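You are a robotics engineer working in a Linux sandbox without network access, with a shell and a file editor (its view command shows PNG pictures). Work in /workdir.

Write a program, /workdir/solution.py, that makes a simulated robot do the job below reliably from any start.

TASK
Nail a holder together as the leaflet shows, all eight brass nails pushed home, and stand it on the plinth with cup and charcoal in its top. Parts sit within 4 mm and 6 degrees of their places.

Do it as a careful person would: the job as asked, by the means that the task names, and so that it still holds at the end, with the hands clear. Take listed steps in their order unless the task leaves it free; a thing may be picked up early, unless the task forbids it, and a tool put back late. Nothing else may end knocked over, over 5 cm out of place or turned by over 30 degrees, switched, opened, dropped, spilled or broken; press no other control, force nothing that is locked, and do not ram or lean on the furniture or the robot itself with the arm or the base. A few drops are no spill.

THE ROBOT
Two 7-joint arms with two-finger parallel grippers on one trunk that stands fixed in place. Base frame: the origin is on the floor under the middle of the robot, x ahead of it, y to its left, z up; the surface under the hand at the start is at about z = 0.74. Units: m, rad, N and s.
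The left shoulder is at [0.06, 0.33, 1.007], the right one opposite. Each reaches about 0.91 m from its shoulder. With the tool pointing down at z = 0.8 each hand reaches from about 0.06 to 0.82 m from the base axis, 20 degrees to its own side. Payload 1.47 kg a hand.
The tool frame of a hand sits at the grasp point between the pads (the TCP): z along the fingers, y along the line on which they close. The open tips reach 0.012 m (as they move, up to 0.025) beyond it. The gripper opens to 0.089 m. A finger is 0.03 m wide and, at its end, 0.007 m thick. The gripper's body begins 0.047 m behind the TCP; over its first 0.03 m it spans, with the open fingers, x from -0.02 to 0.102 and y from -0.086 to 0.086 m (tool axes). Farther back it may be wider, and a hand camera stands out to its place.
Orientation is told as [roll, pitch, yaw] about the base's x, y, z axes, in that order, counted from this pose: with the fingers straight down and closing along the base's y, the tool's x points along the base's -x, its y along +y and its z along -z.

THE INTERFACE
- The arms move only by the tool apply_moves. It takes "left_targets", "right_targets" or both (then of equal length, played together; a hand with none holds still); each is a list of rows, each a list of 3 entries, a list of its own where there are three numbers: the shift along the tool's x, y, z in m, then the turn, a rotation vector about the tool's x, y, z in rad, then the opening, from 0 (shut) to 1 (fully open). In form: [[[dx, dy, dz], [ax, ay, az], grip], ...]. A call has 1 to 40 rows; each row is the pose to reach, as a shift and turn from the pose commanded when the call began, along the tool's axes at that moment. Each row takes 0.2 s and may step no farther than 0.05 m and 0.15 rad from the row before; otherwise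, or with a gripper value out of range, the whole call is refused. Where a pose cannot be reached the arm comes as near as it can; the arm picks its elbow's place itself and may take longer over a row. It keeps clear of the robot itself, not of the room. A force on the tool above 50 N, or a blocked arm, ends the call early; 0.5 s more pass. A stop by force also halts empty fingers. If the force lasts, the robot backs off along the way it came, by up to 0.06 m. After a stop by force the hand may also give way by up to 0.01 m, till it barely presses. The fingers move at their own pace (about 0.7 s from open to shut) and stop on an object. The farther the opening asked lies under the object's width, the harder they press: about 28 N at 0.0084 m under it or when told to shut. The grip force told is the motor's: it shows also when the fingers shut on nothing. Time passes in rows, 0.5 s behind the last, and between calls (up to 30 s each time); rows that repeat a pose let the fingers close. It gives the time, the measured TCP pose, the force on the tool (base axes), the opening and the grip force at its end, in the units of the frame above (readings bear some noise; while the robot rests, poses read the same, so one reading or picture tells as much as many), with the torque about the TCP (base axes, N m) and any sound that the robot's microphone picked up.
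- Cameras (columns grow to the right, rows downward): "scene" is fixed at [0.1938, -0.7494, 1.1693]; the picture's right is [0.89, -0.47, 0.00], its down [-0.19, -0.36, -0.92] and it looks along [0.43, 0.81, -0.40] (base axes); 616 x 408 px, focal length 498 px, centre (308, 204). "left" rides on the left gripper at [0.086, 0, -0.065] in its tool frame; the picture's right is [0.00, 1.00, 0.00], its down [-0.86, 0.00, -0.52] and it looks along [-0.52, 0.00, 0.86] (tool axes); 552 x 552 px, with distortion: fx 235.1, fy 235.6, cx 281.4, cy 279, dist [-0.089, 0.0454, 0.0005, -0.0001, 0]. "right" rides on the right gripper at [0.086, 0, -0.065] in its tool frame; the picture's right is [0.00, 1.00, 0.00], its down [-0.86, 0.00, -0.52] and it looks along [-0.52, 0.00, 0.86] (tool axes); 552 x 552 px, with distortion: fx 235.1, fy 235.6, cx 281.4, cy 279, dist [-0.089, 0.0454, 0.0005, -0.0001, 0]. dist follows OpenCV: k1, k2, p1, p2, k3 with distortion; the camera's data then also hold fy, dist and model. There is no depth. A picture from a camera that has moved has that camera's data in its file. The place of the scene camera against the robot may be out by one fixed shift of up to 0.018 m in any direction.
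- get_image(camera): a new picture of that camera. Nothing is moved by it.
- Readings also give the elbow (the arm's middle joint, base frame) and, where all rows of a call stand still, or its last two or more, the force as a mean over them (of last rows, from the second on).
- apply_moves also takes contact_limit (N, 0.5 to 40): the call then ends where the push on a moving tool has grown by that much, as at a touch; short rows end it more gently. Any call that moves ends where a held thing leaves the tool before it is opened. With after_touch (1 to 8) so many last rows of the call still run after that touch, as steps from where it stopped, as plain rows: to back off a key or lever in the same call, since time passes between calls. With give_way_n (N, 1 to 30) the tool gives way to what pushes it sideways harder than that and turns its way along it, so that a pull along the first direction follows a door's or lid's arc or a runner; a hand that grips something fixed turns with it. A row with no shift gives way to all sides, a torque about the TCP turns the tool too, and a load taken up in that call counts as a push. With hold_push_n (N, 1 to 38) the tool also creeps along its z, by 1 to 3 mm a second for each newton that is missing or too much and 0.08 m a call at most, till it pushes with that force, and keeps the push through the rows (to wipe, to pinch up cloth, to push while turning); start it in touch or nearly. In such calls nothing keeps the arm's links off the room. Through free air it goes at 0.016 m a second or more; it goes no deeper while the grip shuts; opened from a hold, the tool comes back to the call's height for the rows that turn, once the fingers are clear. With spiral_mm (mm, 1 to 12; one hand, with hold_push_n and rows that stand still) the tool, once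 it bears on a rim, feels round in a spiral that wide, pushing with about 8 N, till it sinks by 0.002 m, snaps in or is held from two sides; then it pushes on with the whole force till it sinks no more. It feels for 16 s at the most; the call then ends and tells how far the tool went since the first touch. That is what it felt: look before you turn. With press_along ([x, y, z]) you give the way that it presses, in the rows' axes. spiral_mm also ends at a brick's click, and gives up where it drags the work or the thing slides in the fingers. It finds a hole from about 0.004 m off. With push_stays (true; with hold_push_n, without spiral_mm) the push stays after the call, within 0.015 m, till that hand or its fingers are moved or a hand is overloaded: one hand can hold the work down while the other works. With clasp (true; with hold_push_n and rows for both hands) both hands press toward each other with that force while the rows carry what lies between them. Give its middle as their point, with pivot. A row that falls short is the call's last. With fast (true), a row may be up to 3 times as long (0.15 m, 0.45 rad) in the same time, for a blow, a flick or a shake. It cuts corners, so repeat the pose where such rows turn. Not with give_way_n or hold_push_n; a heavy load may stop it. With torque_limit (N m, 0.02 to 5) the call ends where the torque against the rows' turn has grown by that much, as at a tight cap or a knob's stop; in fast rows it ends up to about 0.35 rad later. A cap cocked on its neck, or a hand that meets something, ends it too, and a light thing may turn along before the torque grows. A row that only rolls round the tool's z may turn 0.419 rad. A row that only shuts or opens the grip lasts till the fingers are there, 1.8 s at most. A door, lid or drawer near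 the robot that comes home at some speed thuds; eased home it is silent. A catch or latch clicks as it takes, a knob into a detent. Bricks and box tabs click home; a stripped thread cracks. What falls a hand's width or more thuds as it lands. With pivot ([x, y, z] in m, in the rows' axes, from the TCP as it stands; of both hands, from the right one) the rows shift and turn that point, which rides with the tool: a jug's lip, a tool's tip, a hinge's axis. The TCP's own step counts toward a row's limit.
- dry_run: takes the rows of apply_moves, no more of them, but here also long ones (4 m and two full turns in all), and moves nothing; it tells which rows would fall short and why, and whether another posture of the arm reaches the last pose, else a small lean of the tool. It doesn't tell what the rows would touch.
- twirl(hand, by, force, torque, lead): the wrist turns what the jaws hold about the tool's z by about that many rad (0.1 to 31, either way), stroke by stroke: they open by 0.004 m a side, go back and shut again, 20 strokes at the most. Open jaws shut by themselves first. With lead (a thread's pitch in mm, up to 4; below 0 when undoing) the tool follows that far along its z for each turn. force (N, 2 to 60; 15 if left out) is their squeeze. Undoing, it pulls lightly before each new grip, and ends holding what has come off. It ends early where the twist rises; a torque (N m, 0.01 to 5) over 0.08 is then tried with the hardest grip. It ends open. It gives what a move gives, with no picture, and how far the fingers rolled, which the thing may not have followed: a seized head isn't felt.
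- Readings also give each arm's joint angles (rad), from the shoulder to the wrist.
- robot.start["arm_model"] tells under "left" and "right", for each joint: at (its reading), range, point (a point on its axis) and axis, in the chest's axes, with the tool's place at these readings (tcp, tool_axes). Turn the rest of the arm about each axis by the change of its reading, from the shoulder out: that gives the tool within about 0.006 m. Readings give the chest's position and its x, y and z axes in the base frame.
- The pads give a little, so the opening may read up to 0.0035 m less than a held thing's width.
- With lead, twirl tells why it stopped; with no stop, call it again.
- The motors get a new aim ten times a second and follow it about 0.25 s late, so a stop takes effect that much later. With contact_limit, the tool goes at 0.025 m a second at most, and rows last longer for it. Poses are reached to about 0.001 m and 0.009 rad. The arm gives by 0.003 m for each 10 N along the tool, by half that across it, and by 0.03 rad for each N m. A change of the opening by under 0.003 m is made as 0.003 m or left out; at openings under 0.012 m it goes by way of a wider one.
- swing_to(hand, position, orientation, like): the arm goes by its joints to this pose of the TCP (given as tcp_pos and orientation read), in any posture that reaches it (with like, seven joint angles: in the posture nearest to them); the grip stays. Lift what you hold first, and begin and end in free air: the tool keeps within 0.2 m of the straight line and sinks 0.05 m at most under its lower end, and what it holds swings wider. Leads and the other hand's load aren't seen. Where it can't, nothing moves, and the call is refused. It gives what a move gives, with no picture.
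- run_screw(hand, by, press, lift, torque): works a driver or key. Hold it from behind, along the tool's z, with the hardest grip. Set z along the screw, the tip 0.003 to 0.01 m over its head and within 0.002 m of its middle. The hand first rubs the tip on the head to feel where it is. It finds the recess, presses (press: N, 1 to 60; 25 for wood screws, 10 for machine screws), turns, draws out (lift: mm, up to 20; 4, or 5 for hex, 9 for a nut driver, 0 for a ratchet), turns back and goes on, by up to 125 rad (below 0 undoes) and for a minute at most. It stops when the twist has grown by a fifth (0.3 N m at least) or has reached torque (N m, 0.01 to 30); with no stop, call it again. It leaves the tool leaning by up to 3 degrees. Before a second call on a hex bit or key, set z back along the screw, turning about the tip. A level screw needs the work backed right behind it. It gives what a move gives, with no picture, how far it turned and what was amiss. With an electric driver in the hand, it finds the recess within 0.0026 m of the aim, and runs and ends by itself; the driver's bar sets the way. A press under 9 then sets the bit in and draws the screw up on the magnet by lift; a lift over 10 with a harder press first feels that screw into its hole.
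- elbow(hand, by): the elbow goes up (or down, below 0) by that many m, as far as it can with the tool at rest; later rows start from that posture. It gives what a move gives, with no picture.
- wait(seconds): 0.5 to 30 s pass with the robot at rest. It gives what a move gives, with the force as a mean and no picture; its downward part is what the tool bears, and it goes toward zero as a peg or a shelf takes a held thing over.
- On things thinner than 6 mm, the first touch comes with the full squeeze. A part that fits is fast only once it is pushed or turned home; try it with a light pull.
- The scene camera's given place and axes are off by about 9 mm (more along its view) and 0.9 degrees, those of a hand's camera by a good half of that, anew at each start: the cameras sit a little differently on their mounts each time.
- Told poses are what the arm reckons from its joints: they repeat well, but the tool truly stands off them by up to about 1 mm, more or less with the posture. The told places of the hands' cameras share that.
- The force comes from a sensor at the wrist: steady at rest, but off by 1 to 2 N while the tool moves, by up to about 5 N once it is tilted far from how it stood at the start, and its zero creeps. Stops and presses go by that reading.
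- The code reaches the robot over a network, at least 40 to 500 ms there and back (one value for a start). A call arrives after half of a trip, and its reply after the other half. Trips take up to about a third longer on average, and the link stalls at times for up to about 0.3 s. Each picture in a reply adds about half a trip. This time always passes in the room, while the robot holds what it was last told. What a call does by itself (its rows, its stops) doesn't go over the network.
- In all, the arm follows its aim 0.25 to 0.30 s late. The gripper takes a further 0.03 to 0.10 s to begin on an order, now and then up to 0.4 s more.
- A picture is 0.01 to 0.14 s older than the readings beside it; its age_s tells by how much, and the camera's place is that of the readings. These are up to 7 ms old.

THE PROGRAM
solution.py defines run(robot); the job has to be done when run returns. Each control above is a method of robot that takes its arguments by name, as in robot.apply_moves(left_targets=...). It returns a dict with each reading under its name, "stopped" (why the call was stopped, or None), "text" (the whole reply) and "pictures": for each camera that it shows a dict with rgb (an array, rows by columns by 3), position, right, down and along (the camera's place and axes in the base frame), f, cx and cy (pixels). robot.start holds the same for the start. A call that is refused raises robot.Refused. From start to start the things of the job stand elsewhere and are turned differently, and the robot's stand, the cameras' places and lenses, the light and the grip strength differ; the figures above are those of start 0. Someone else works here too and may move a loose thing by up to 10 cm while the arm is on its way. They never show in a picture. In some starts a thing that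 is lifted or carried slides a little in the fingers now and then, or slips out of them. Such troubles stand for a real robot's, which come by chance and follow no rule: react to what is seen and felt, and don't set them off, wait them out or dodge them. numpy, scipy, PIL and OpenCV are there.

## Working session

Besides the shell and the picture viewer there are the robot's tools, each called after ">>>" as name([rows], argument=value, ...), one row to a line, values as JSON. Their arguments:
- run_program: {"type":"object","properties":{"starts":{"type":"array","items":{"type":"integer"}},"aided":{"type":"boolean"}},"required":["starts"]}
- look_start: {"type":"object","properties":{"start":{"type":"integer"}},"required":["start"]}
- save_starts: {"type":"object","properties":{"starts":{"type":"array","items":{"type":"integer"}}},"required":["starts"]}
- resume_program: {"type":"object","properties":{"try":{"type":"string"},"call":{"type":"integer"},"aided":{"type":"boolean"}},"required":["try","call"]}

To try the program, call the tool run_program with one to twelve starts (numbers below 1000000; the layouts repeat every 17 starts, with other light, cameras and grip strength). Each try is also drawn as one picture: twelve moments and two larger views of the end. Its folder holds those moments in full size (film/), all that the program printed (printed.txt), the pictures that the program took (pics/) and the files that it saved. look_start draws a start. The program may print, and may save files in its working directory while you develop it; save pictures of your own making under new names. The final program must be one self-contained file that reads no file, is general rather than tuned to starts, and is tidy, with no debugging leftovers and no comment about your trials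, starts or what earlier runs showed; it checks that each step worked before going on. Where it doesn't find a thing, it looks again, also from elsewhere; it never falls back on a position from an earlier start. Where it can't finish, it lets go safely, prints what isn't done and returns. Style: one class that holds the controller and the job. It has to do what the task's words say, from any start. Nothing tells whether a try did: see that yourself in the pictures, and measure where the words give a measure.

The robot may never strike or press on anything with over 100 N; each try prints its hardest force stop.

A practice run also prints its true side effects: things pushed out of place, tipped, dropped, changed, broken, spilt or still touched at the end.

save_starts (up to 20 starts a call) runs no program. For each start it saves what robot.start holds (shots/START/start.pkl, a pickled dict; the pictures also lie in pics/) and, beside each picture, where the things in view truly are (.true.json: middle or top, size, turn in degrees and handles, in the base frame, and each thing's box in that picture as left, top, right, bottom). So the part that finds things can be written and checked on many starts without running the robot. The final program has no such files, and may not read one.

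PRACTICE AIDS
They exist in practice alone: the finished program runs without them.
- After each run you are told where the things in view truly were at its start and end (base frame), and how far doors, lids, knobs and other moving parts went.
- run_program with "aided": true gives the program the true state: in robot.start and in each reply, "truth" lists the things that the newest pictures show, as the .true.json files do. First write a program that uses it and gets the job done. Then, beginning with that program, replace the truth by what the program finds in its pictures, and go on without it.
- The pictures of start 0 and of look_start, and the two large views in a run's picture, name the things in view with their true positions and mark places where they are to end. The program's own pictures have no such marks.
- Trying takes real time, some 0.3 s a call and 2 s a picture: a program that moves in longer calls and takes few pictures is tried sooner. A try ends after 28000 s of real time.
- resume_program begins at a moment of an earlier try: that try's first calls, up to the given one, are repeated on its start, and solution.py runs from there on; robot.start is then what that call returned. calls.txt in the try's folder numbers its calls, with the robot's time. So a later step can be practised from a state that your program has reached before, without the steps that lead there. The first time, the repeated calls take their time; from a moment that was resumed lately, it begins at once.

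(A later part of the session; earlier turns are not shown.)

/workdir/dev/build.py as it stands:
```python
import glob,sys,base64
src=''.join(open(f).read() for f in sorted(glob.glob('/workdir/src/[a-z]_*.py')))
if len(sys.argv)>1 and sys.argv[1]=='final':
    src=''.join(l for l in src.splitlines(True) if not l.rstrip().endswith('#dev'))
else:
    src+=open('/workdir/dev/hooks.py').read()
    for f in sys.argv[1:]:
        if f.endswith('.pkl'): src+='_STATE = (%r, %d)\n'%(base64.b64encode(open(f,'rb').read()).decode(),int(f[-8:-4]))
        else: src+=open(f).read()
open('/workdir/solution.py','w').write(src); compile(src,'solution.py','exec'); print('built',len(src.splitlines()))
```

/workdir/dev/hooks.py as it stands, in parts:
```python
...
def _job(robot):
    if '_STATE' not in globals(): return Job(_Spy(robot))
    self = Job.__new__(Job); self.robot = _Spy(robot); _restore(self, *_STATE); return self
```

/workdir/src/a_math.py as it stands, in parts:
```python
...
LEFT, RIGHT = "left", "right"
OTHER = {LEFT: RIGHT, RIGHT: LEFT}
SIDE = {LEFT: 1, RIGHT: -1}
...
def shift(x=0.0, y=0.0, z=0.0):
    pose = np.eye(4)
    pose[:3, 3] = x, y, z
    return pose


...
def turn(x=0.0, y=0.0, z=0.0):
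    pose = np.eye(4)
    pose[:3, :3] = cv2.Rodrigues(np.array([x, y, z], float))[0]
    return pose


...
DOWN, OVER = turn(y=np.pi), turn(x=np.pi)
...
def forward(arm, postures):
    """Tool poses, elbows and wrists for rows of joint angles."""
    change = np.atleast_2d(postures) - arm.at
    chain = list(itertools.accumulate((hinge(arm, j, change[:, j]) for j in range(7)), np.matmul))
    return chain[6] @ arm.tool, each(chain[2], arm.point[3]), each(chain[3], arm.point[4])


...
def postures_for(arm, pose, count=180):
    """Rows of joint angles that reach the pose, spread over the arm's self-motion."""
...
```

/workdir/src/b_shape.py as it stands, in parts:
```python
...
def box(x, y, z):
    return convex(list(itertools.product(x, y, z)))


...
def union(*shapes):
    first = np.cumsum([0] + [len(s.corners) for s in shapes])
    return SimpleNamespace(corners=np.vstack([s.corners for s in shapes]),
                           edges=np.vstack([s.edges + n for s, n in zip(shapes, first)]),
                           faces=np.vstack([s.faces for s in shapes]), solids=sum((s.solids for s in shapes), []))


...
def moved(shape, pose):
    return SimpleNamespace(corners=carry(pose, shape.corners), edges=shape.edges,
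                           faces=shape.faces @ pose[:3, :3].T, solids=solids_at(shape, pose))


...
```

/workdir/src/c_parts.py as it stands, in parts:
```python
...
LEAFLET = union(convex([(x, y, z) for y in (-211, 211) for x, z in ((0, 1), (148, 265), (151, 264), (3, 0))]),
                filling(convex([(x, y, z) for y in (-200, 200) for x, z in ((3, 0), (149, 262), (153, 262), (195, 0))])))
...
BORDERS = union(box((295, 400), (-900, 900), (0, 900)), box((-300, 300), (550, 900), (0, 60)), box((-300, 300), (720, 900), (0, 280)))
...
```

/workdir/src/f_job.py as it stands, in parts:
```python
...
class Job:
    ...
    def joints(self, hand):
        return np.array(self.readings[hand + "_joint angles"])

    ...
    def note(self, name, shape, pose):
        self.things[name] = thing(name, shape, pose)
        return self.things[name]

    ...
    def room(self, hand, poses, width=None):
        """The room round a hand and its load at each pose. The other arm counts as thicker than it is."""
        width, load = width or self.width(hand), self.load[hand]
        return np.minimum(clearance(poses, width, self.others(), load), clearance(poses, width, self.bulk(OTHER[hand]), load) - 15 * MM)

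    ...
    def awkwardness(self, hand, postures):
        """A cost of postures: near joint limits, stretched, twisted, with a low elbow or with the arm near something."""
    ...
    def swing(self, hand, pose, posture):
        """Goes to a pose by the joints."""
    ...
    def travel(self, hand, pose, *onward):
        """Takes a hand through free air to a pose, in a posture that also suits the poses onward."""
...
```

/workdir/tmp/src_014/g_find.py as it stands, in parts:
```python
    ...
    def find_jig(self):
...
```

```bash
cd /workdir && cat > dev/x_swing.py <<'EOF'
def run(robot):
    self=_job(robot); rng=np.random.default_rng(int(abs(robot.start['left_tcp_pos'][0])*1e4)); D=[]
    jig=self.find_jig(); self.note("borders", BORDERS, jig)
    self.note("unseen", union(box((-300, 400), (-600, 600), (0, 110)), moved(LEAFLET, shift(0.1))), jig)
    for hand in OTHER:
        o=OTHER[hand]
        try: self.travel(o, shift(0.25, SIDE[o]*0.72, 1.1)@turn(z=np.pi)@DOWN)
        except Trouble as e: print(e)
        n=0
        for k in range(3000):
            if n>=45 or len(D)>(150 if hand==LEFT else 300): break
            a=rng.uniform(-np.pi,np.pi); lean=rng.choice([0,0,0.5,1.0,1.5])
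            pose=shift(rng.uniform(0.22,0.55),SIDE[hand]*rng.uniform(-0.1,0.5),rng.uniform(0.9,1.05))@turn(lean*np.cos(a),lean*np.sin(a))@turn(z=rng.uniform(-np.pi,np.pi))@DOWN
            Q=postures_for(self.arm[hand],pose)
            if not len(Q): continue
            c=self.awkwardness(hand,Q)+rng.uniform(0,1,len(Q))+ rng.normal(0,0.7)*np.cos(Q[:,4])
            if c.min()>5: continue
            q=Q[c.argmin()]; q0=self.joints(hand)
            if self.room(hand,[pose])[0]<0.04: continue
            try: self.swing(hand,pose,q); ok=1; n+=1
            except self.robot.Refused: ok=0
            except Trouble: ok=2
            D.append(dict(hand=hand,q0=q0,q=q,got=self.joints(hand),ok=ok,t=self.readings['clock'],room=self.room(hand,forward(self.arm[hand],np.linspace(q0,q,20))[0]).min()))
            _pk.dump((self.arm,D),open('swings.pkl','wb'))
    print(len(D),sum(d['ok']==0 for d in D))
EOF
python3 dev/build.py dev/x_swing.py
```

```text
built 1776
```

>>> run_program(starts=[12,16], aided=true)

```text
start 12: the program ran to its end; ended at 345 s after 95 calls; force stops 0; side effects: none; picture: runs/018_start12/film.png
truly, at the start (base frame, m): small plinth middle [0.742, -0.065, 0.76], turned 16.0 degrees; drilled side panel middle [0.61, 0.378, 0.78], turned -105.0 degrees; drilled side panel middle [0.564, 0.391, 0.78], turned -105.0 degrees; drilled keyhole panel middle [0.744, 0.429, 0.764], turned -172.0 degrees; drilled keyhole panel middle [0.727, 0.553, 0.764], turned -172.0 degrees; tin cup middle [0.9, -0.221, 0.76], turned 8.0 degrees; charcoal tablet middle [0.757, -0.245, 0.748], turned -87.0 degrees; slotted block middle [0.587, 0.384, 0.754], turned -105.0 degrees; nail block middle [0.612, -0.12, 0.746], turned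 -90.0 degrees
truly, at the end (base frame, m): small plinth middle [0.742, -0.065, 0.76], turned 16.0 degrees; drilled side panel middle [0.61, 0.378, 0.78], turned -105.0 degrees; drilled side panel middle [0.564, 0.391, 0.78], turned -105.0 degrees; drilled keyhole panel middle [0.744, 0.429, 0.764], turned -172.0 degrees; drilled keyhole panel middle [0.727, 0.553, 0.764], turned -172.0 degrees; tin cup middle [0.9, -0.221, 0.76], turned 8.0 degrees; charcoal tablet middle [0.757, -0.245, 0.748], turned -87.0 degrees; brass dome nail middle [0.617, 0.206, 0.744], turned 39.0 degrees; brass dome nail middle [0.549, -0.018, 0.744], turned 116.0 degrees; brass dome nail middle [0.6, 0.051, 0.744], turned 69.0 degrees; brass dome nail middle [0.644, -0.006, 0.744], turned 154.0 degrees; brass dome nail middle [0.583, 0.135, 0.744], turned 27.0 degrees; brass dome nail middle [0.827, 0.011, 0.744], turned -38.0 degrees; brass dome nail middle [0.643, -0.239, 0.744], turned 26.0 degrees; brass dome nail middle [0.56, 0.082, 0.744], turned 174.0 degrees; nail block middle [0.612, -0.12, 0.746], turned -90.0 degrees
92 2

start 16: the program ran to its end; ended at 347 s after 94 calls; force stops 0; side effects: none; picture: runs/018_start16/film.png
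truly, at the start (base frame, m): small plinth middle [0.571, -0.371, 0.76], turned 79.0 degrees; drilled side panel middle [0.51, 0.314, 0.78], turned -79.0 degrees; drilled side panel middle [0.463, 0.305, 0.78], turned -79.0 degrees; drilled keyhole panel middle [0.709, 0.321, 0.764], turned -180.0 degrees; drilled keyhole panel middle [0.708, 0.446, 0.764], turned -180.0 degrees; tin cup middle [0.757, -0.342, 0.76], turned -25.0 degrees; charcoal tablet middle [0.465, -0.074, 0.748], turned -33.0 degrees; brass dome nail middle [0.48, 0.189, 0.744], turned -100.0 degrees; brass dome nail middle [0.6, -0.28, 0.744], turned 175.0 degrees; brass dome nail middle [0.474, 0.013, 0.744], turned 59.0 degrees; brass dome nail middle [0.426, -0.125, 0.744], turned 163.0 degrees; brass dome nail middle [0.433, -0.274, 0.744], turned -73.0 degrees; nail block middle [0.512, -0.22, 0.746], turned -90.0 degrees; slotted block middle [0.487, 0.31, 0.754], turned -79.0 degrees; leaflet middle [0.837, 0.045, 0.873], turned -91.0 degrees
truly, at the end (base frame, m): small plinth middle [0.571, -0.371, 0.76], turned 79.0 degrees; drilled side panel middle [0.51, 0.314, 0.78], turned -79.0 degrees; drilled side panel middle [0.463, 0.305, 0.78], turned -79.0 degrees; drilled keyhole panel middle [0.709, 0.321, 0.764], turned -180.0 degrees; drilled keyhole panel middle [0.708, 0.446, 0.764], turned -180.0 degrees; tin cup middle [0.757, -0.342, 0.76], turned -25.0 degrees; charcoal tablet middle [0.465, -0.074, 0.748], turned -33.0 degrees; brass dome nail middle [0.48, 0.189, 0.744], turned -100.0 degrees; brass dome nail middle [0.6, -0.28, 0.744], turned 175.0 degrees; brass dome nail middle [0.474, 0.013, 0.744], turned 59.0 degrees; brass dome nail middle [0.638, -0.193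, 0.744], turned -14.0 degrees; brass dome nail middle [0.426, -0.125, 0.744], turned 163.0 degrees; brass dome nail middle [0.433, -0.274, 0.744], turned -73.0 degrees; nail block middle [0.512, -0.22, 0.746], turned -90.0 degrees; slotted block middle [0.487, 0.31, 0.754], turned -79.0 degrees; short slat middle [0.502, 0.71, 0.753], turned 0.0 degrees
91 1
```

```bash
cd /workdir && ls src dev && wc -l src/*.py && cat src/a_math.py src/b_shape.py
```

```text
dev:
L
base0.py
build.py
cal0.py
crop.py
fitjig.py
fitparts.py
fitparts2.py
geo.py
hooks.py
lib.py
mont.py
ov.py
sub.py
survey.py
t1.py
t_cal.py
t_find.py
t_held.py
t_ho.py
t_hole.py
t_hole2.py
t_jig.py
t_map.py
t_nail.py
t_rough.py
t_route.py
t_spots.py
t_truth.py
t_ways.py
tri0.py
x_a.py
x_all.py
x_b.py
x_c.py
x_survey.py
x_swing.py

src:
a_math.py
b_shape.py
c_parts.py
d_view.py
e_nail.py
e_ways.py
f_job.py
g_find.py
h_handle.py
i_carry.py
j_work.py
  160 src/a_math.py
  143 src/b_shape.py
  134 src/c_parts.py
  222 src/d_view.py
  103 src/e_nail.py
  113 src/e_ways.py
  350 src/f_job.py
   90 src/g_find.py
   76 src/h_handle.py
  188 src/i_carry.py
  118 src/j_work.py
 1697 total
import contextlib
import functools
import itertools
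from types import SimpleNamespace

import cv2
import numpy as np
from scipy.spatial import ConvexHull
from scipy.spatial.distance import cdist
from scipy.spatial.transform import Rotation

MM = 0.001
DEG = np.pi / 180
LEFT, RIGHT = "left", "right"
OTHER = {LEFT: RIGHT, RIGHT: LEFT}
SIDE = {LEFT: 1, RIGHT: -1}


# Poses are 4 x 4 matrices.

def shift(x=0.0, y=0.0, z=0.0):
    pose = np.eye(4)
    pose[:3, 3] = x, y, z
    return pose


def at_mm(x=0.0, y=0.0, z=0.0):
    return shift(x * MM, y * MM, z * MM)


def turn(x=0.0, y=0.0, z=0.0):
    pose = np.eye(4)
    pose[:3, :3] = cv2.Rodrigues(np.array([x, y, z], float))[0]
    return pose


def turn_between(a, b):
    return turn(*unit(np.cross(a, b)) * np.arccos(np.clip(np.dot(a, b), -1, 1)))


def inverse(pose):
    out = np.eye(4)
    out[:3, :3] = pose[:3, :3].T
    out[:3, 3] = -pose[:3, 3] @ pose[:3, :3]
    return out


def rotvec(pose):
    return Rotation.from_matrix(pose[:3, :3]).as_rotvec()


def carry(pose, points):
    return np.asarray(points, float) @ pose[:3, :3].T + pose[:3, 3]


def placed(pose, position):
    out = pose.copy()
    out[:3, 3] = position
    return out


def heading(pose):
    return np.arctan2(pose[1, 0], pose[0, 0])


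def norm(v):
    return np.linalg.norm(v, axis=-1)


def unit(v):
    return v / np.maximum(norm(v), 1e-12)[..., None]


def dot(a, b):
    return (a * b).sum(-1)


def wrap(angle):
    return (angle + np.pi) % (2 * np.pi) - np.pi


DOWN, OVER = turn(y=np.pi), turn(x=np.pi)


# Arm kinematics, from the model that the robot tells.

def arm_from(model, chest):
    tool = np.eye(4)
    tool[:3, :3] = Rotation.from_matrix(np.transpose(model["tool_axes"])).as_matrix()
    tool[:3, 3] = model["tcp"]
    return SimpleNamespace(at=np.array(model["at"]), range=np.array(model["range"]), tool=chest @ tool,
                           point=carry(chest, model["point"]), axis=unit(np.array(model["axis"]) @ chest[:3, :3].T))


def hinge(arm, joint, angles):
    """The motions of one joint turned by each of the angles."""
    out = np.tile(np.eye(4), (len(angles), 1, 1))
    skew = np.cross(np.eye(3), arm.axis[joint])
    out[:, :3, :3] += np.sin(angles)[:, None, None] * skew + (1 - np.cos(angles))[:, None, None] * (skew @ skew)
    out[:, :3, 3] = arm.point[joint] - out[:, :3, :3] @ arm.point[joint]
    return out


def each(motions, point):
    return motions[:, :3, :3] @ point + motions[:, :3, 3]


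def forward(arm, postures):
    """Tool poses, elbows and wrists for rows of joint angles."""
    change = np.atleast_2d(postures) - arm.at
    chain = list(itertools.accumulate((hinge(arm, j, change[:, j]) for j in range(7)), np.matmul))
    return chain[6] @ arm.tool, each(chain[2], arm.point[3]), each(chain[3], arm.point[4])


def longest(arm):
    return norm(arm.point[3] - arm.point[0]) + norm(arm.point[4] - arm.point[3])


def overreach(arm, pose):
    """By how much the arm is too short for a pose."""
    wrist, shoulder = carry(inverse(arm.tool), arm.point[4]), carry(inverse(pose), arm.point[0])
    return np.hypot(norm(shoulder[:2]) - norm(wrist[:2]), shoulder[2] - wrist[2]) - longest(arm)


def angle_about(axis, a, b):
    return np.arctan2(dot(np.cross(a, b), axis), dot(a, b) - dot(a, axis) * dot(b, axis))


def two_hinges(first, second, a, b, branch):
    """Angles about two axes at right angles that take a to b, and whether there are any."""
    along_first, along_second = dot(b, first), dot(a, second)
    rest = dot(b, b) - along_first ** 2 - along_second ** 2
    between = (along_first[:, None] * first + along_second[:, None] * second
               + (branch * np.sqrt(np.maximum(rest, 0)))[:, None] * np.cross(first, second))
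    return angle_about(first, between, b), angle_about(second, a, between), rest >= 0


def postures_for(arm, pose, count=180):
    """Rows of joint angles that reach the pose, spread over the arm's self-motion."""
    shoulder, elbow, wrist = arm.point[0], arm.point[3], arm.point[4]
    last = np.linspace(*arm.range[6], count) - arm.at[6]
    six = pose @ inverse(arm.tool) @ hinge(arm, 6, -last)
    upper, fore = shoulder - elbow, wrist - elbow
    cosine = (dot(upper, upper) + dot(fore, fore) - norm(each(six, wrist) - shoulder) ** 2) / (2 * norm(upper) * norm(fore))
    pick = np.repeat(np.flatnonzero(abs(cosine) < 1), 4)
    if not len(pick):
        return np.zeros((0, 7))
    six, q = six[pick], np.zeros((len(pick), 7))
    bend = angle_about(arm.axis[3], upper, fore)
    q[:, 6], q[:, 3] = last[pick], np.sign(bend) * np.arccos(cosine[pick]) - bend
    q[:, 5], q[:, 4], good = two_hinges(-arm.axis[5], -arm.axis[4], each(hinge(arm, 3, -q[:, 3]), shoulder) - wrist,
                                        each(np.linalg.inv(six), shoulder) - wrist, np.resize([1, 1, -1, -1], len(q)))
    ball = (six @ hinge(arm, 5, -q[:, 5]) @ hinge(arm, 4, -q[:, 4]) @ hinge(arm, 3, -q[:, 3]))[:, :3, :3]
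    q[:, 0], q[:, 1], _ = two_hinges(arm.axis[0], arm.axis[1], np.tile(arm.axis[2], (len(q), 1)),
                                     ball @ arm.axis[2], np.resize([1, -1], len(q)))
    rest = (hinge(arm, 1, -q[:, 1]) @ hinge(arm, 0, -q[:, 0]))[:, :3, :3] @ ball
    q[:, 2] = angle_about(arm.axis[2], arm.axis[1], rest @ arm.axis[1])
    middle = arm.range.mean(1)
    q = wrap(q + arm.at - middle) + middle
    return q[good & (q > arm.range[:, 0]).all(1) & (q < arm.range[:, 1]).all(1)]


# Shapes: corners, edges with the normals of their two faces, and convex solids as rows of planes.

def convex(corners):
    corners = np.array(corners, float) * MM
    hull = ConvexHull(corners)
    edges, faces = [], []
    for i, neighbours in enumerate(hull.neighbors):
        for k, j in enumerate(neighbours):
            if j > i and hull.equations[i, :3] @ hull.equations[j, :3] < 0.96:
                edges.append(np.delete(hull.simplices[i], k))
                faces.append(hull.equations[[i, j], :3])
    return SimpleNamespace(corners=corners, edges=np.array(edges), faces=np.array(faces),
                           solids=[np.unique(hull.equations.round(5), axis=0)])


def box(x, y, z):
    return convex(list(itertools.product(x, y, z)))


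def ring(outline, face):
    """The edges of a closed outline that runs anticlockwise round its material; face is 1 on top, -1 below."""
    corners = np.array(outline, float) * MM
    index = np.arange(len(corners))
    outward = unit(np.cross(np.roll(corners, -1, 0) - corners, [0, 0, 1]))
    return SimpleNamespace(corners=corners, edges=np.c_[index, np.roll(index, -1)], solids=[],
                           faces=np.stack([outward, np.tile([0.0, 0.0, face], (len(index), 1))], 1))


def filling(shape):
    """The same body without edges."""
    return SimpleNamespace(corners=shape.corners, edges=shape.edges[:0], faces=shape.faces[:0], solids=shape.solids)


def union(*shapes):
    first = np.cumsum([0] + [len(s.corners) for s in shapes])
    return SimpleNamespace(corners=np.vstack([s.corners for s in shapes]),
                           edges=np.vstack([s.edges + n for s, n in zip(shapes, first)]),
                           faces=np.vstack([s.faces for s in shapes]), solids=sum((s.solids for s in shapes), []))


def joined(*parts):
    """Parts as one body, without the seams."""
    def bare(part):
        keep = gap_to(part.corners[part.edges].mean(1), union(*[p for p in parts if p is not part]).solids) > 0.6 * MM
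        return SimpleNamespace(corners=part.corners, edges=part.edges[keep], faces=part.faces[keep], solids=part.solids)

    return union(*map(bare, parts))


def solids_at(shape, pose):
    back = inverse(pose)
    return [planes @ back for planes in shape.solids]


def moved(shape, pose):
    return SimpleNamespace(corners=carry(pose, shape.corners), edges=shape.edges,
                           faces=shape.faces @ pose[:3, :3].T, solids=solids_at(shape, pose))


def edge_samples(shape, spacing=3 * MM):
    """Points along the edges, with the edges' directions and faces."""
    start, end = shape.corners[shape.edges[:, 0]], shape.corners[shape.edges[:, 1]]
    counts = np.round(norm(end - start) / spacing).astype(int)
    edge = np.repeat(np.arange(len(counts)), counts)
    part = np.concatenate([(np.arange(n) + 0.7) / (n + 0.4) for n in counts])[:, None]
    return SimpleNamespace(points=start[edge] * (1 - part) + end[edge] * part, along=unit(end - start)[edge],
                           faces=shape.faces[edge], edge=edge, part=part)


def hidden(eye, points, solids):
    """Which points have a solid between themselves and the eye."""
    out = np.zeros(len(points), bool)
    rays = points - eye
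    for planes in solids:
        height, rate = planes[:, :3] @ eye + planes[:, 3] + 0.3 * MM, rays @ planes[:, :3].T
        crossing = -height / np.where(abs(rate) < 1e-12, 1e-12, rate)
        out |= np.where(rate <= -1e-12, crossing, 0).max(1) < np.where(rate > -1e-12, crossing, 1).min(1)
    return out


def grown(solids, margin):
    return [planes - [0, 0, 0, margin] for planes in solids]


def gap_to(points, solids):
    """A lower bound of each point's distance from the solids."""
    out = np.full(points.shape[:-1], np.inf)
    for planes in solids:
        out = np.minimum(out, (points @ planes[:, :3].T + planes[:, 3]).max(-1))
    return out


def tip_reach(width):
    """How far the finger tips stand beyond the TCP at an opening."""
    return np.sqrt(0.055 ** 2 - (width / 2 - 0.0085) ** 2) - 0.0298


def hand_shape(width, margin=0.0):
    """Fingers, knuckles and body of a hand, in its tool frame."""
    half, tip, m = width / 2 / MM, tip_reach(width) / MM, margin / MM
    parts = [convex([(x * a, y * b, z) for x, y, z in ((25 + m, 52 + m, m - 46), (37 + m, 52 + m, -150))
                     for a in (-1, 1) for b in (-1, 1)])]
    for side in (-1, 1):
        parts.append(box((-16 - m, 16 + m), (side * (half - m), side * (half + 7 + m)), (tip - 55, tip + m)))
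        parts.append(box((-9 - m, 9 + m), (side * half, side * (half + 14 + m)), (tip - 55, tip - 11 + m)))
        parts.append(convex([(x, side * y, z) for x in (-17 - m, 17 + m) for y, z in (
            (half - m, tip - 42 + m), (half + 19 + m, tip - 42 + m), (half * 0.8 + 52 + m, tip - 64 - half / 3 + m),
            (half * 0.8 + 52 + m, -85), (10, -85))]))
    return union(*parts)


@functools.lru_cache(None)
def whole_hand(width_mm):
    """A hand with its camera, its cable and the wrist."""
    return union(hand_shape(width_mm * MM), box((-62, -30), (-20, 20), (-123, -77)), box((30, 116), (-22, 22), (-122, -57)),
                 convex([(55 * np.cos(a), 55 * np.sin(a), z) for a in np.arange(8) * np.pi / 4 for z in (-150, -330)]))


def filled(corners):
    """Points all over a convex body."""
    pairs = np.array(list(itertools.combinations(corners, 2)))
    return np.vstack([corners] + [pairs[:, 0] * part + pairs[:, 1] * (1 - part) for part in (0.25, 0.5, 0.75)])


@functools.lru_cache(None)
def hand_probes(width_mm):
    """Points that stand for the hand in its tool frame, and the room that each needs."""
    half, tip = width_mm / 2, tip_reach(width_mm * MM) / MM
    bodies = [(1.5, [(x * a, 50 * b, z) for x, z in ((20, -47), (23, -77)) for a in (-1, 1) for b in (-1, 0, 1)]),
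              (3, [(x * a, y * b, z) for x, y, z in ((27, 49, -95), (37, 42, -150)) for a in (-1, 1) for b in (-1, 1)]),
              (2, list(itertools.product((-56, -35), (-16, 16), (-118, -80.5))))]
    for side in (-1, 1):
        bodies += [(0, [(a * x, side * y, z) for a in (-1, 1) for y in (half, half + 7) for x, z in ((13, tip), (15.5, tip - 4))]),
                   (0.5, list(itertools.product((-15.5, 15.5), (side * half, side * (half + 7)), (tip - 42, tip - 8)))),
                   (0.5, list(itertools.product((-9, 9), [side * (half + 13)], (tip - 42, tip - 10)))),
                   (2, [(a * x, side * y, z) for a in (-1, 1) for x, y, z in (
                       (16, half + 2, tip - 42), (16, half + 18, tip - 42), (9, half * 0.8 + 51, tip - 59 - half / 2.5))])]
    groups = [(room, filled(np.array(corners, float))) for room, corners in bodies]
    groups += [(24, [(89, 0, -82)]), (14, [(70, 0, -100), (52, 0, -112)]), (54, [(0, 0, z) for z in (-170, -210, -250)])]
    return (np.vstack([points for _, points in groups]) * MM,
            np.concatenate([np.full(len(points), room) for room, points in groups]) * MM)
```

```bash
cd /workdir && cat src/c_parts.py src/d_view.py
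```

```text
# The things, in mm. Panels, holder and bays have x toward the wide end, y across the holder and z up as they lie in the jig.

THICK = 7.5
FLARE, RISE = 0.083, 0.062
HOLE_X = 50


def half_width(x):
    return 41.6 + FLARE * x


def half_depth(x):
    return 28.2 + RISE * x


def slab(outline, low, high, fillings):
    top, bottom = ring([(x, y, high) for x, y in outline], 1), ring([(x, y, low) for x, y in outline], -1)
    faces = np.stack([top.faces[:, 0], np.roll(top.faces[:, 0], 1, 0)], 1)
    sharp = np.flatnonzero(dot(faces[:, 0], faces[:, 1]) < 0.9)
    uprights = SimpleNamespace(corners=np.vstack([top.corners, bottom.corners]), edges=np.c_[sharp, sharp + len(outline)],
                               faces=faces[sharp], solids=[])
    return union(top, bottom, uprights, *[filling(convex([(x, y, z) for x, y in part for z in (low, high)])) for part in fillings])


def panel_shape(end, half, horn, notch, narrow, wide):
    side = [(notch - end, -narrow), (-end, horn - half(-end)), (-end, -half(-end)),
            (end, -half(end)), (end, horn - half(end)), (end - notch, -wide)]
    middle = [(x, s * half(x)) for x in (notch - end, end - notch) for s in (-1, 1)]
    return slab(side + [(x, -y) for x, y in side[::-1]], -THICK / 2, THICK / 2,
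                [middle, side[1:5], [(x, -y) for x, y in side[1:5]]])


def jig_shape():
    def wall(x):
        return half_width(x) + 0.7

    parts = [ring([(-106, -149.4, 12), (88, -149.4, 12), (88, 149.4, 12), (-106, 149.4, 12)], 1),
             filling(box((-106, 88), (-149.4, 149.4), (0, 12)))]
    for y0, floor in ((75, 33.7), (-75, 21.4)):
        parts.append(convex([(x, y0 + s * (wall(x) + 10), z) for x in (-88, 88) for s in (-1, 1) for z in (12, floor - RISE * x)]))
        for s, (e, inner) in itertools.product((-1, 1), ((-1, 27.2), (1, 40.2))):
            def profile(x, thickness):
                low, top = floor - RISE * x, 97.4 + RISE * x
                return (0, low), (thickness, low), (thickness, top), (2.3, top), (0, top - 2.9)

            parts.append(convex([(x, y0 + s * (wall(x) + d), z) for x in (e * 63.6, e * 88) for d, z in profile(x, 10)]))
            parts.append(convex([(e * (80 + d), y0 + s * y, z) for y in (inner, wall(e * 80)) for d, z in profile(e * 84, 8)]))
    parts.append(convex([(x, 75 + s * (33.2 + FLARE * x - d), z - RISE * x) for x in (-48.9, 48.9) for s in (-1, 1)
                         for d, z in ((0, 33.7), (0, 59.9), (2.9, 64.8))]))
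    for e in (-1, 1):
        parts.append(convex([(e * x, 75 + s * wall(e * x), 33.7 - RISE * e * 80 + z) for s in (-1, 1)
                             for x, z in ((77, 0), (82.1, 0), (82.1, 13.4), (80, 13.4), (77, 7.6))]))
    return union(*parts)


def plinth_shape():
    half = [(46, -46), (46, -24.4), (39, -15.8), (39, 15.8), (46, 24.4), (46, 46)]
    base = slab(half + [(-x, -y) for x, y in half], 0, 17.5,
                [list(itertools.product(x, y)) for x, y in (((-39, 39), (-46, 46)), ((-46, 46), (24, 46)), ((-46, 46), (-46, -24)))])
    return union(base, convex([(a * (22 - d), b * (26 - d), z) for a in (-1, 1) for b in (-1, 1)
                               for d, z in ((0, 17.5), (0, 36.8), (2.7, 41.5))]))


def cup_shape():
    def rim(x, y, z):
        half = [(x, 4 - y), (x, y - 4), (x - 4, y), (4 - x, y)]
        return [(a, b, z) for a, b in half] + [(-a, -b, z) for a, b in half]

    top, foot = rim(28.2, 35.5, 40), rim(23.8, 30.4, 0)
    walls = [[(x * k, y * k, z) for x, y, z in (top[i], top[i - 1], foot[i], foot[i - 1]) for k in (0.975, 1)] for i in range(8)]
    return union(ring(top, 1), *[filling(convex(wall)) for wall in walls + [foot + rim(23.8, 30.4, 0.8)]],
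                 *[box((s * 28.2, s * 42), (-19, 19), (39.3, 40.1)) for s in (-1, 1)])


def circle(radius, count):
    return [(radius * np.cos(a), radius * np.sin(a)) for a in np.arange(count) * 2 * np.pi / count]


def mouths(outline, *poses):
    """The edges of an opening at each pose in the upper face of a part, and likewise in its lower face."""
    edges = ring([(x, y, 0) for x, y in outline], 1)
    edges.faces[:, 0] = edges.faces[:, 1]
    return union(*[moved(edges, side @ pose) for pose in poses for side in (np.eye(4), OVER)])


KEYHOLE = [(-18.3, 0), (-13.5, 9), (-7, 13.6), (-3, 11), (7.5, 13.5), (15, 11.5), (21, 6.3), (23.4, 0)]
HOLES = np.array([(x, s * (half_width(x) - THICK / 2), THICK / 2) for x in (-HOLE_X, HOLE_X) for s in (-1, 1)]) * MM
FACE_PANEL = union(panel_shape(79, half_width, 6.4, 12.9, 15.5, 26.7), mouths(circle(1.4, 8), *[shift(*hole) for hole in HOLES]),
                   mouths(KEYHOLE + [(x, -y) for x, y in KEYHOLE[-2:0:-1]], at_mm(z=THICK / 2)))
SIDE_PANEL = union(moved(panel_shape(75.7, half_depth, 4.8, 10, 9.7, 17.5), turn(x=90 * DEG)),
                   mouths(circle(1.4, 8), *[at_mm(x, 0, half_depth(x)) for x in (-HOLE_X, HOLE_X)]))
JIG, PLINTH, CUP = jig_shape(), plinth_shape(), cup_shape()
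CHARCOAL = slab(circle(16.7, 16), 0, 16, [circle(16.7, 16)])
NAIL_BLOCK = box((-40, 40), (-75, 75), (0, 13))
SLOTTED_BLOCK = box((-50, 50), (-42, 42), (0, 28))
RACK = box((-43, 43), (-110, 110), (0, 19.5))
LEAFLET = union(convex([(x, y, z) for y in (-211, 211) for x, z in ((0, 1), (148, 265), (151, 264), (3, 0))]),
                filling(convex([(x, y, z) for y in (-200, 200) for x, z in ((3, 0), (149, 262), (153, 262), (195, 0))])))

# The table top round the jig, which is screwed to it, and what borders on it: the wall and the next bench.
TABLE_TOP = 0.74
TABLE = np.array([(-0.23, -0.52), (0.3, 0.46)])
BORDERS = union(box((295, 400), (-900, 900), (0, 900)), box((-300, 300), (550, 900), (0, 60)), box((-300, 300), (720, 900), (0, 280)))

# Places: the panels in the holder, the holder in the bays and on the plinth, the cup in the holder.
SIDE_PLACES = [shift(y=s * (half_width(0) - THICK / 2) * MM) @ turn(z=s * np.arctan(FLARE)) for s in (-1, 1)]
FACE_PLACE = shift(z=(half_depth(0) + THICK / 2) * MM) @ turn(y=-np.arctan(RISE))
BAY_A, BAY_B = shift(0, 75 * MM, 62 * MM), shift(0, -75 * MM, 62 * MM)
ON_PLINTH = shift(z=96.5 * MM) @ turn(y=-90 * DEG)
CUP_PLACE = turn(y=90 * DEG) @ shift(z=(66 - 39.3) * MM)
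SIDES = union(*[moved(SIDE_PANEL, place) for place in SIDE_PLACES])
TROUGH = joined(SIDES, moved(FACE_PANEL, FACE_PLACE))
HOLDER = joined(TROUGH, moved(FACE_PANEL, OVER @ FACE_PLACE))

# How the loose things rest, above the table top.
SIDE_REST = shift(z=40.3 * MM) @ turn(y=-np.arctan(RISE))
FACE_REST = shift(z=23.6 * MM)

# The hands.
WIDE_OPEN = 0.0888
LIMB = convex([(x, y, z) for x, y in circle(55, 8) for z in (-35, 360)])
EYE = np.array([0.086, 0, -0.065])
SIGHT = unit(np.array([-0.3, 0, 1]))
AROUND = np.array([(x, y, 0) for x, y in circle(15 * MM, 6)])

# A nail as balls (x, y, z, radius), with its origin in the middle of the head and z toward the point.
NAIL_LENGTH, HEAD_RADIUS, HEAD_HALF = 20 * MM, 4.5 * MM, 2 * MM
NAIL_POINT = np.array([0, 0, NAIL_LENGTH])
NAIL_BALLS = np.array([(0, 0, z, min(1.05, 0.3 * (20 - z))) for z in np.linspace(2.5, 19, 18)] + [(0, 0, 0.2, 2.1)]
                      + [(x, y, 1.1, 1.5) for x, y in circle(3.15, 14)] + [(x, y, 0.3, 1.9) for x, y in circle(2.1, 7)]) * MM
NAIL = union(box((-4.5, 4.5), (-4.5, 4.5), (-2, 2)), box((-1, 1), (-1, 1), (2, 20)))
NAIL_REST = shift(z=HEAD_RADIUS) @ turn(y=90 * DEG)


# Pictures. A view holds a picture, its lens, the poses of tool and camera, and the solids of the other hand.

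def project(view, points, camera=None):
    camera = view.camera if camera is None else camera
    local = (points - camera[:3, 3]) @ camera[:3, :3]
    depth = np.maximum(local[..., 2], 1e-4)
    x, y = np.clip(local[..., 0] / depth, -3, 3), np.clip(local[..., 1] / depth, -3, 3)
    k1, k2, p1, p2, k3 = view.dist
    r = np.minimum(x * x + y * y, view.widest)
    gain = 1 + r * (k1 + r * (k2 + r * k3))
    bent = np.stack([x * gain + 2 * p1 * x * y + p2 * (r + 2 * x * x), y * gain + p1 * (r + 2 * y * y) + 2 * p2 * x * y], -1)
    return bent * view.focal + view.centre


def sample(image, pixels):
    flat = pixels.reshape(len(pixels), -1, 2).astype(np.float32)
    return cv2.remap(image, flat, None, cv2.INTER_LINEAR).reshape(pixels.shape[:-1] + image.shape[2:])


def free_of_hand(view, margin):
    """The pixels that the hand itself doesn't cover."""
    free = np.zeros(view.rgb.shape[:2], np.float32)
    free[4:-4, 4:-4] = 1
    grid = np.stack(np.meshgrid(np.arange(0, free.shape[1], 4), np.arange(0, free.shape[0], 4)), -1) + 1.5
    eye = view.camera[:3, 3]
    covered = hidden(eye, eye + 0.3 * rays_of(view, grid), solids_at(hand_shape(view.width, margin), view.tool))
    covered = cv2.resize(covered.reshape(grid.shape[:2]).astype(np.float32), free.shape[::-1])
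    return free * (covered < 0.3)


def rays_of(view, pixels):
    lens = np.array([[view.focal[0], 0, view.centre[0]], [0, view.focal[1], view.centre[1]], [0, 0, 1]])
    flat = cv2.undistortPointsIter(np.reshape(pixels, (-1, 1, 2)).astype(float), lens, view.dist, None, None, (3, 20, 1e-4))
    return unit(np.c_[flat[:, 0], np.ones(len(flat))] @ view.camera[:3, :3].T)


def in_sight(view, points, solids=()):
    if not len(points):
        return np.zeros(0, bool)
    seen = sample(view.free, project(view, points)) > 0.99
    seen[seen] = ~hidden(view.camera[:3, 3], points[seen], list(solids) + view.partner)
    return seen


def visible_edges(view, samples, pose, solids):
    points = carry(pose, samples.points)
    facing = dot(samples.faces @ pose[:3, :3].T, unit(view.camera[:3, 3] - points)[:, None])
    index = np.flatnonzero(facing.max(1) > 0.12)
    return index[in_sight(view, points[index], solids)]


def find_edges(view, points, along, reach):
    """For points on model edges: the nearby picture edge, the measure across it, and its strength from 0 to 1.

    The unit of length is a pixel or, close by, 0.6 mm.
    """
    pixels = project(view, points)
    scale = np.maximum(0.6 * MM * view.focal[0] / norm(points - view.camera[:3, 3]), 1)[:, None]
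    tangent = unit(project(view, points + along * MM) - pixels) * scale
    across = tangent[:, ::-1] * [1, -1]
    steps = np.arange(-reach - 1, reach + 1.1, 0.5)
    line = pixels[:, None] + steps[:, None] * across[:, None]
    profile = sum(sample(view.tone, line + k * tangent[:, None]) for k in (-1.5, -0.5, 0.5, 1.5)) / 4
    slope = norm(profile[:, 2:] - profile[:, :-2])
    before, here, after, steps = slope[:, :-2], slope[:, 1:-1], slope[:, 2:], steps[2:-2]
    merit = np.sqrt(here) * (here >= before) * (here > after) * np.exp(-(steps / reach) ** 2)
    rows, best = np.arange(len(pixels)), merit.argmax(1)
    before, here, after = before[rows, best], here[rows, best], after[rows, best]
    offset = steps[best] + np.clip(0.25 * (after - before) / np.maximum(2 * here - before - after, 1e-6), -0.25, 0.25)
    strength = np.clip((here - 0.015) / 0.06, 0, 1) * (merit[rows, best] > 0)
    return pixels + offset[:, None] * across, across / scale ** 2, strength


def solve(misfit, weights, spread, tolerance, start):
    """Robust least squares for small changes that are expected within their spread."""
    change = start.copy()
    base = misfit(change)
    slopes = np.stack([(misfit(change + step) - base) / 1e-5 for step in 1e-5 * np.eye(len(change))], 1)
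    prior = np.diag(1 / np.square(spread))
    for _ in range(6):
        trust = weights / (1 + ((base + slopes @ (change - start)) / tolerance) ** 2) ** 2
        change = start - np.linalg.solve(slopes.T @ (slopes * trust[:, None]) + prior, slopes.T @ (base * trust) + prior @ start)
    return change


def nudge(change):
    return shift(*change[:3]) @ turn(*change[3:6])


def nudged(pose, change, frame=None):
    """A pose shifted along a frame's axes and turned about them; without one, the base axes at the pose's own origin."""
    frame = shift(*pose[:3, 3]) if frame is None else frame
    return frame @ nudge(change) @ inverse(frame) @ pose


def told_camera(picture):
    told = np.eye(4)
    told[:3, :3] = Rotation.from_matrix(np.transpose([picture["right"], picture["down"], picture["along"]])).as_matrix()
    return placed(told, picture["position"])


def make_view(picture, mount, correction, width, margin):
    rgb = np.asarray(picture["rgb"], np.float32)
    told = told_camera(picture)
    view = SimpleNamespace(rgb=rgb, tone=cv2.GaussianBlur(np.sqrt(rgb + 8) / 5, (0, 0), 0.6), width=width, partner=[],
                           told=told, camera=told @ correction, tool=told @ inverse(mount),
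                           dist=np.array(picture.get("dist", np.zeros(5)), float),
                           focal=np.array([picture["f"], picture.get("fy", picture["f"])]),
                           centre=np.array([picture["cx"], picture["cy"]]) - 0.5)
    view.widest = 1.3 * np.sum((view.centre / view.focal) ** 2)
    view.free = free_of_hand(view, margin)
    return view


def fit_pose(views, shape, pose, spread, around=(), reaches=(5, 3, 2, 1.5), frame=None, calibrate=False):
    """Lays a shape's edges on those in the views.

    The spread says how far the pose may move and turn in the frame. Gives the pose, the share
    of the edges that agree, and (when calibrating) what is to be added to the cameras' poses.
    """
    samples = edge_samples(shape, 2 * MM)
    spread = np.maximum(np.r_[spread, [5 * MM] * 3 + [0.01] * 3] if calibrate else spread, 1e-7) * 0.3
    change, agreement = np.zeros(len(spread)), 0.0

    def camera(view, c):
        return view.camera @ nudge(c[6:]) if calibrate else view.camera

    def misfit(c):
        points = carry(nudged(pose, c, frame), samples.points)
        return np.concatenate([dot(project(v, points[i], camera(v, c)) - at, across) for v, i, at, across, _ in found])

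    for reach in reaches:
        now, found = nudged(pose, change, frame), []
        for view in views:
            trial = SimpleNamespace(**{**vars(view), "camera": camera(view, change)})
            index = visible_edges(trial, samples, now, solids_at(shape, now) + list(around))
            if len(index):
                found.append((view, index) + find_edges(trial, carry(now, samples.points[index]),
                                                        samples.along[index] @ now[:3, :3].T, reach))
        if sum(len(f[1]) for f in found) < 20:
            return pose, 0.0, np.eye(4)
        strength = np.concatenate([f[4] for f in found])
        change = solve(misfit, strength, spread, 0.6 * reach, change)
        agreement = np.mean(strength * np.exp(-misfit(change) ** 2))
    return nudged(pose, change, frame), agreement, nudge(change[6:]) if calibrate else np.eye(4)


def ground_grid(low, high, cell):
    return np.stack(np.meshgrid(np.arange(low[0], high[0], cell), np.arange(low[1], high[1], cell)), -1)


def at_height(grid, z):
    return np.concatenate([grid, np.full(grid.shape[:-1] + (1,), z)], -1)


def grain_at(views, grid, z):
    """How the pictures' edges run on a level plane: doubled directions, at most 1 long."""
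    total, count = np.zeros(grid.shape, np.float32), np.zeros(grid.shape[:2], np.float32)
    for view in views:
        pixels = project(view, at_height(grid, z))
        plan = cv2.GaussianBlur(sample(view.tone, pixels), (0, 0), 0.7)
        gx, gy = cv2.Sobel(plan, -1, 1, 0) / 8, cv2.Sobel(plan, -1, 0, 1) / 8
        xx, yy, xy = dot(gx, gx), dot(gy, gy), dot(gx, gy)
        weight = cv2.erode(sample(view.free, pixels), np.ones((5, 5))) / (1 + (norm(at_height(grid, z) - view.camera[:3, 3]) / 0.4) ** 4)
        total += np.dstack([xx - yy, 2 * xy]) * (weight / (xx + yy + 0.002))[..., None]
        count += weight
    return total / (count[..., None] + 0.05)


def search(views, shape, rest, low, high, yaws, count, cell=2.5 * MM):
    """The likeliest poses of a shape that lies as in rest, anywhere between two corners and at any of the yaws."""
    lying = moved(shape, rest)
    samples = edge_samples(lying, 2 * cell)
    upper = (samples.faces[:, :, 2].max(1) > 0.45) & ~hidden(np.array([0, 0, 50.0]), samples.points, lying.solids)
    points, along = samples.points[upper], samples.along[upper]
    size = int(norm(points[:, :2]).max() / cell) + 2
    grid = ground_grid(np.asarray(low[:2]) - size * cell, np.asarray(high[:2]) + size * cell, cell)
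    levels = np.round(points[:, 2] / (1.6 * cell))
    grain = {level: grain_at(views, grid, points[levels == level, 2].mean()).transpose(2, 0, 1).copy() for level in set(levels)}
    rows, columns = grid.shape[0] - 2 * size, grid.shape[1] - 2 * size
    scores = np.zeros((len(yaws), rows, columns), np.float32)
    for score, yaw in zip(scores, yaws):
        cells = np.round(carry(turn(z=yaw), points)[:, :2] / cell).astype(int) + size
        for (i, j), level, angle in zip(cells, levels, 2 * (np.arctan2(along[:, 1], along[:, 0]) + yaw)):
            window = grain[level][:, j:j + rows, i:i + columns]
            score -= cv2.addWeighted(window[0], np.cos(angle), window[1], np.sin(angle), 0)
    poses = []
    for _ in range(count):
        k, j, i = np.unravel_index(scores.argmax(), scores.shape)
        poses.append((scores[k, j, i] / len(points), shift(*grid[j + size, i + size]) @ turn(z=yaws[k]) @ rest))
        scores[abs(wrap(yaws - yaws[k])) < 0.5, max(j - 6, 0):j + 7, max(i - 6, 0):i + 7] = -np.inf
    return poses


def jig_in(view, guess, far, yaws):
    """The jig's pose as one view shows it, and how well it agrees."""
    found = [hit for up in np.arange(-18, 19, 6) * MM
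             for hit in search([view], JIG, shift(z=guess[2, 3] + up), guess[:3, 3] - far, guess[:3, 3] + far,
                               heading(guess) + yaws, 1, 3 * MM)]
    fits = [fit_pose([view], JIG, pose, [0.02] * 3 + [0.03] * 3, reaches=(7, 5, 4, 3, 2, 1.5))[:2]
            for _, pose in sorted(found, key=lambda hit: -hit[0])[:3]]
    return max(fits, key=lambda fit: fit[1])


def calibrated(views, jig):
    """From one hand's views at several yaws: the jig's pose, their agreement, and how the camera sits off its told pose."""
    fits = [(view,) + jig_in(view, jig, 0.036, np.arange(-2, 3) * DEG) for view in views]
    fits = [(view.told, inverse(view.camera) @ pose) for view, pose, agreement in fits if agreement > 0.8 * max(f[2] for f in fits)]
    corners = JIG.corners[::8]

    def misfit(c):
        return np.ravel([carry(told @ nudge(c[6:]) @ seen, corners) - carry(nudged(jig, c), corners) for told, seen in fits]) / MM

    change = np.zeros(12)
    for tolerance in (20, 2):
        change = solve(misfit, 0.1, np.r_[0.02, 0.02, 1e-6, 1e-6, 1e-6, 0.03, [8 * MM] * 3, [0.01] * 3], tolerance, change)
    for view in views:
        view.camera = view.told @ nudge(change[6:])
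    jig, agreement, more = fit_pose(views, JIG, nudged(jig, change), [0.01, 0.01, 0, 0, 0, 0.02], calibrate=True)
    return jig, agreement, nudge(change[6:]) @ more
```

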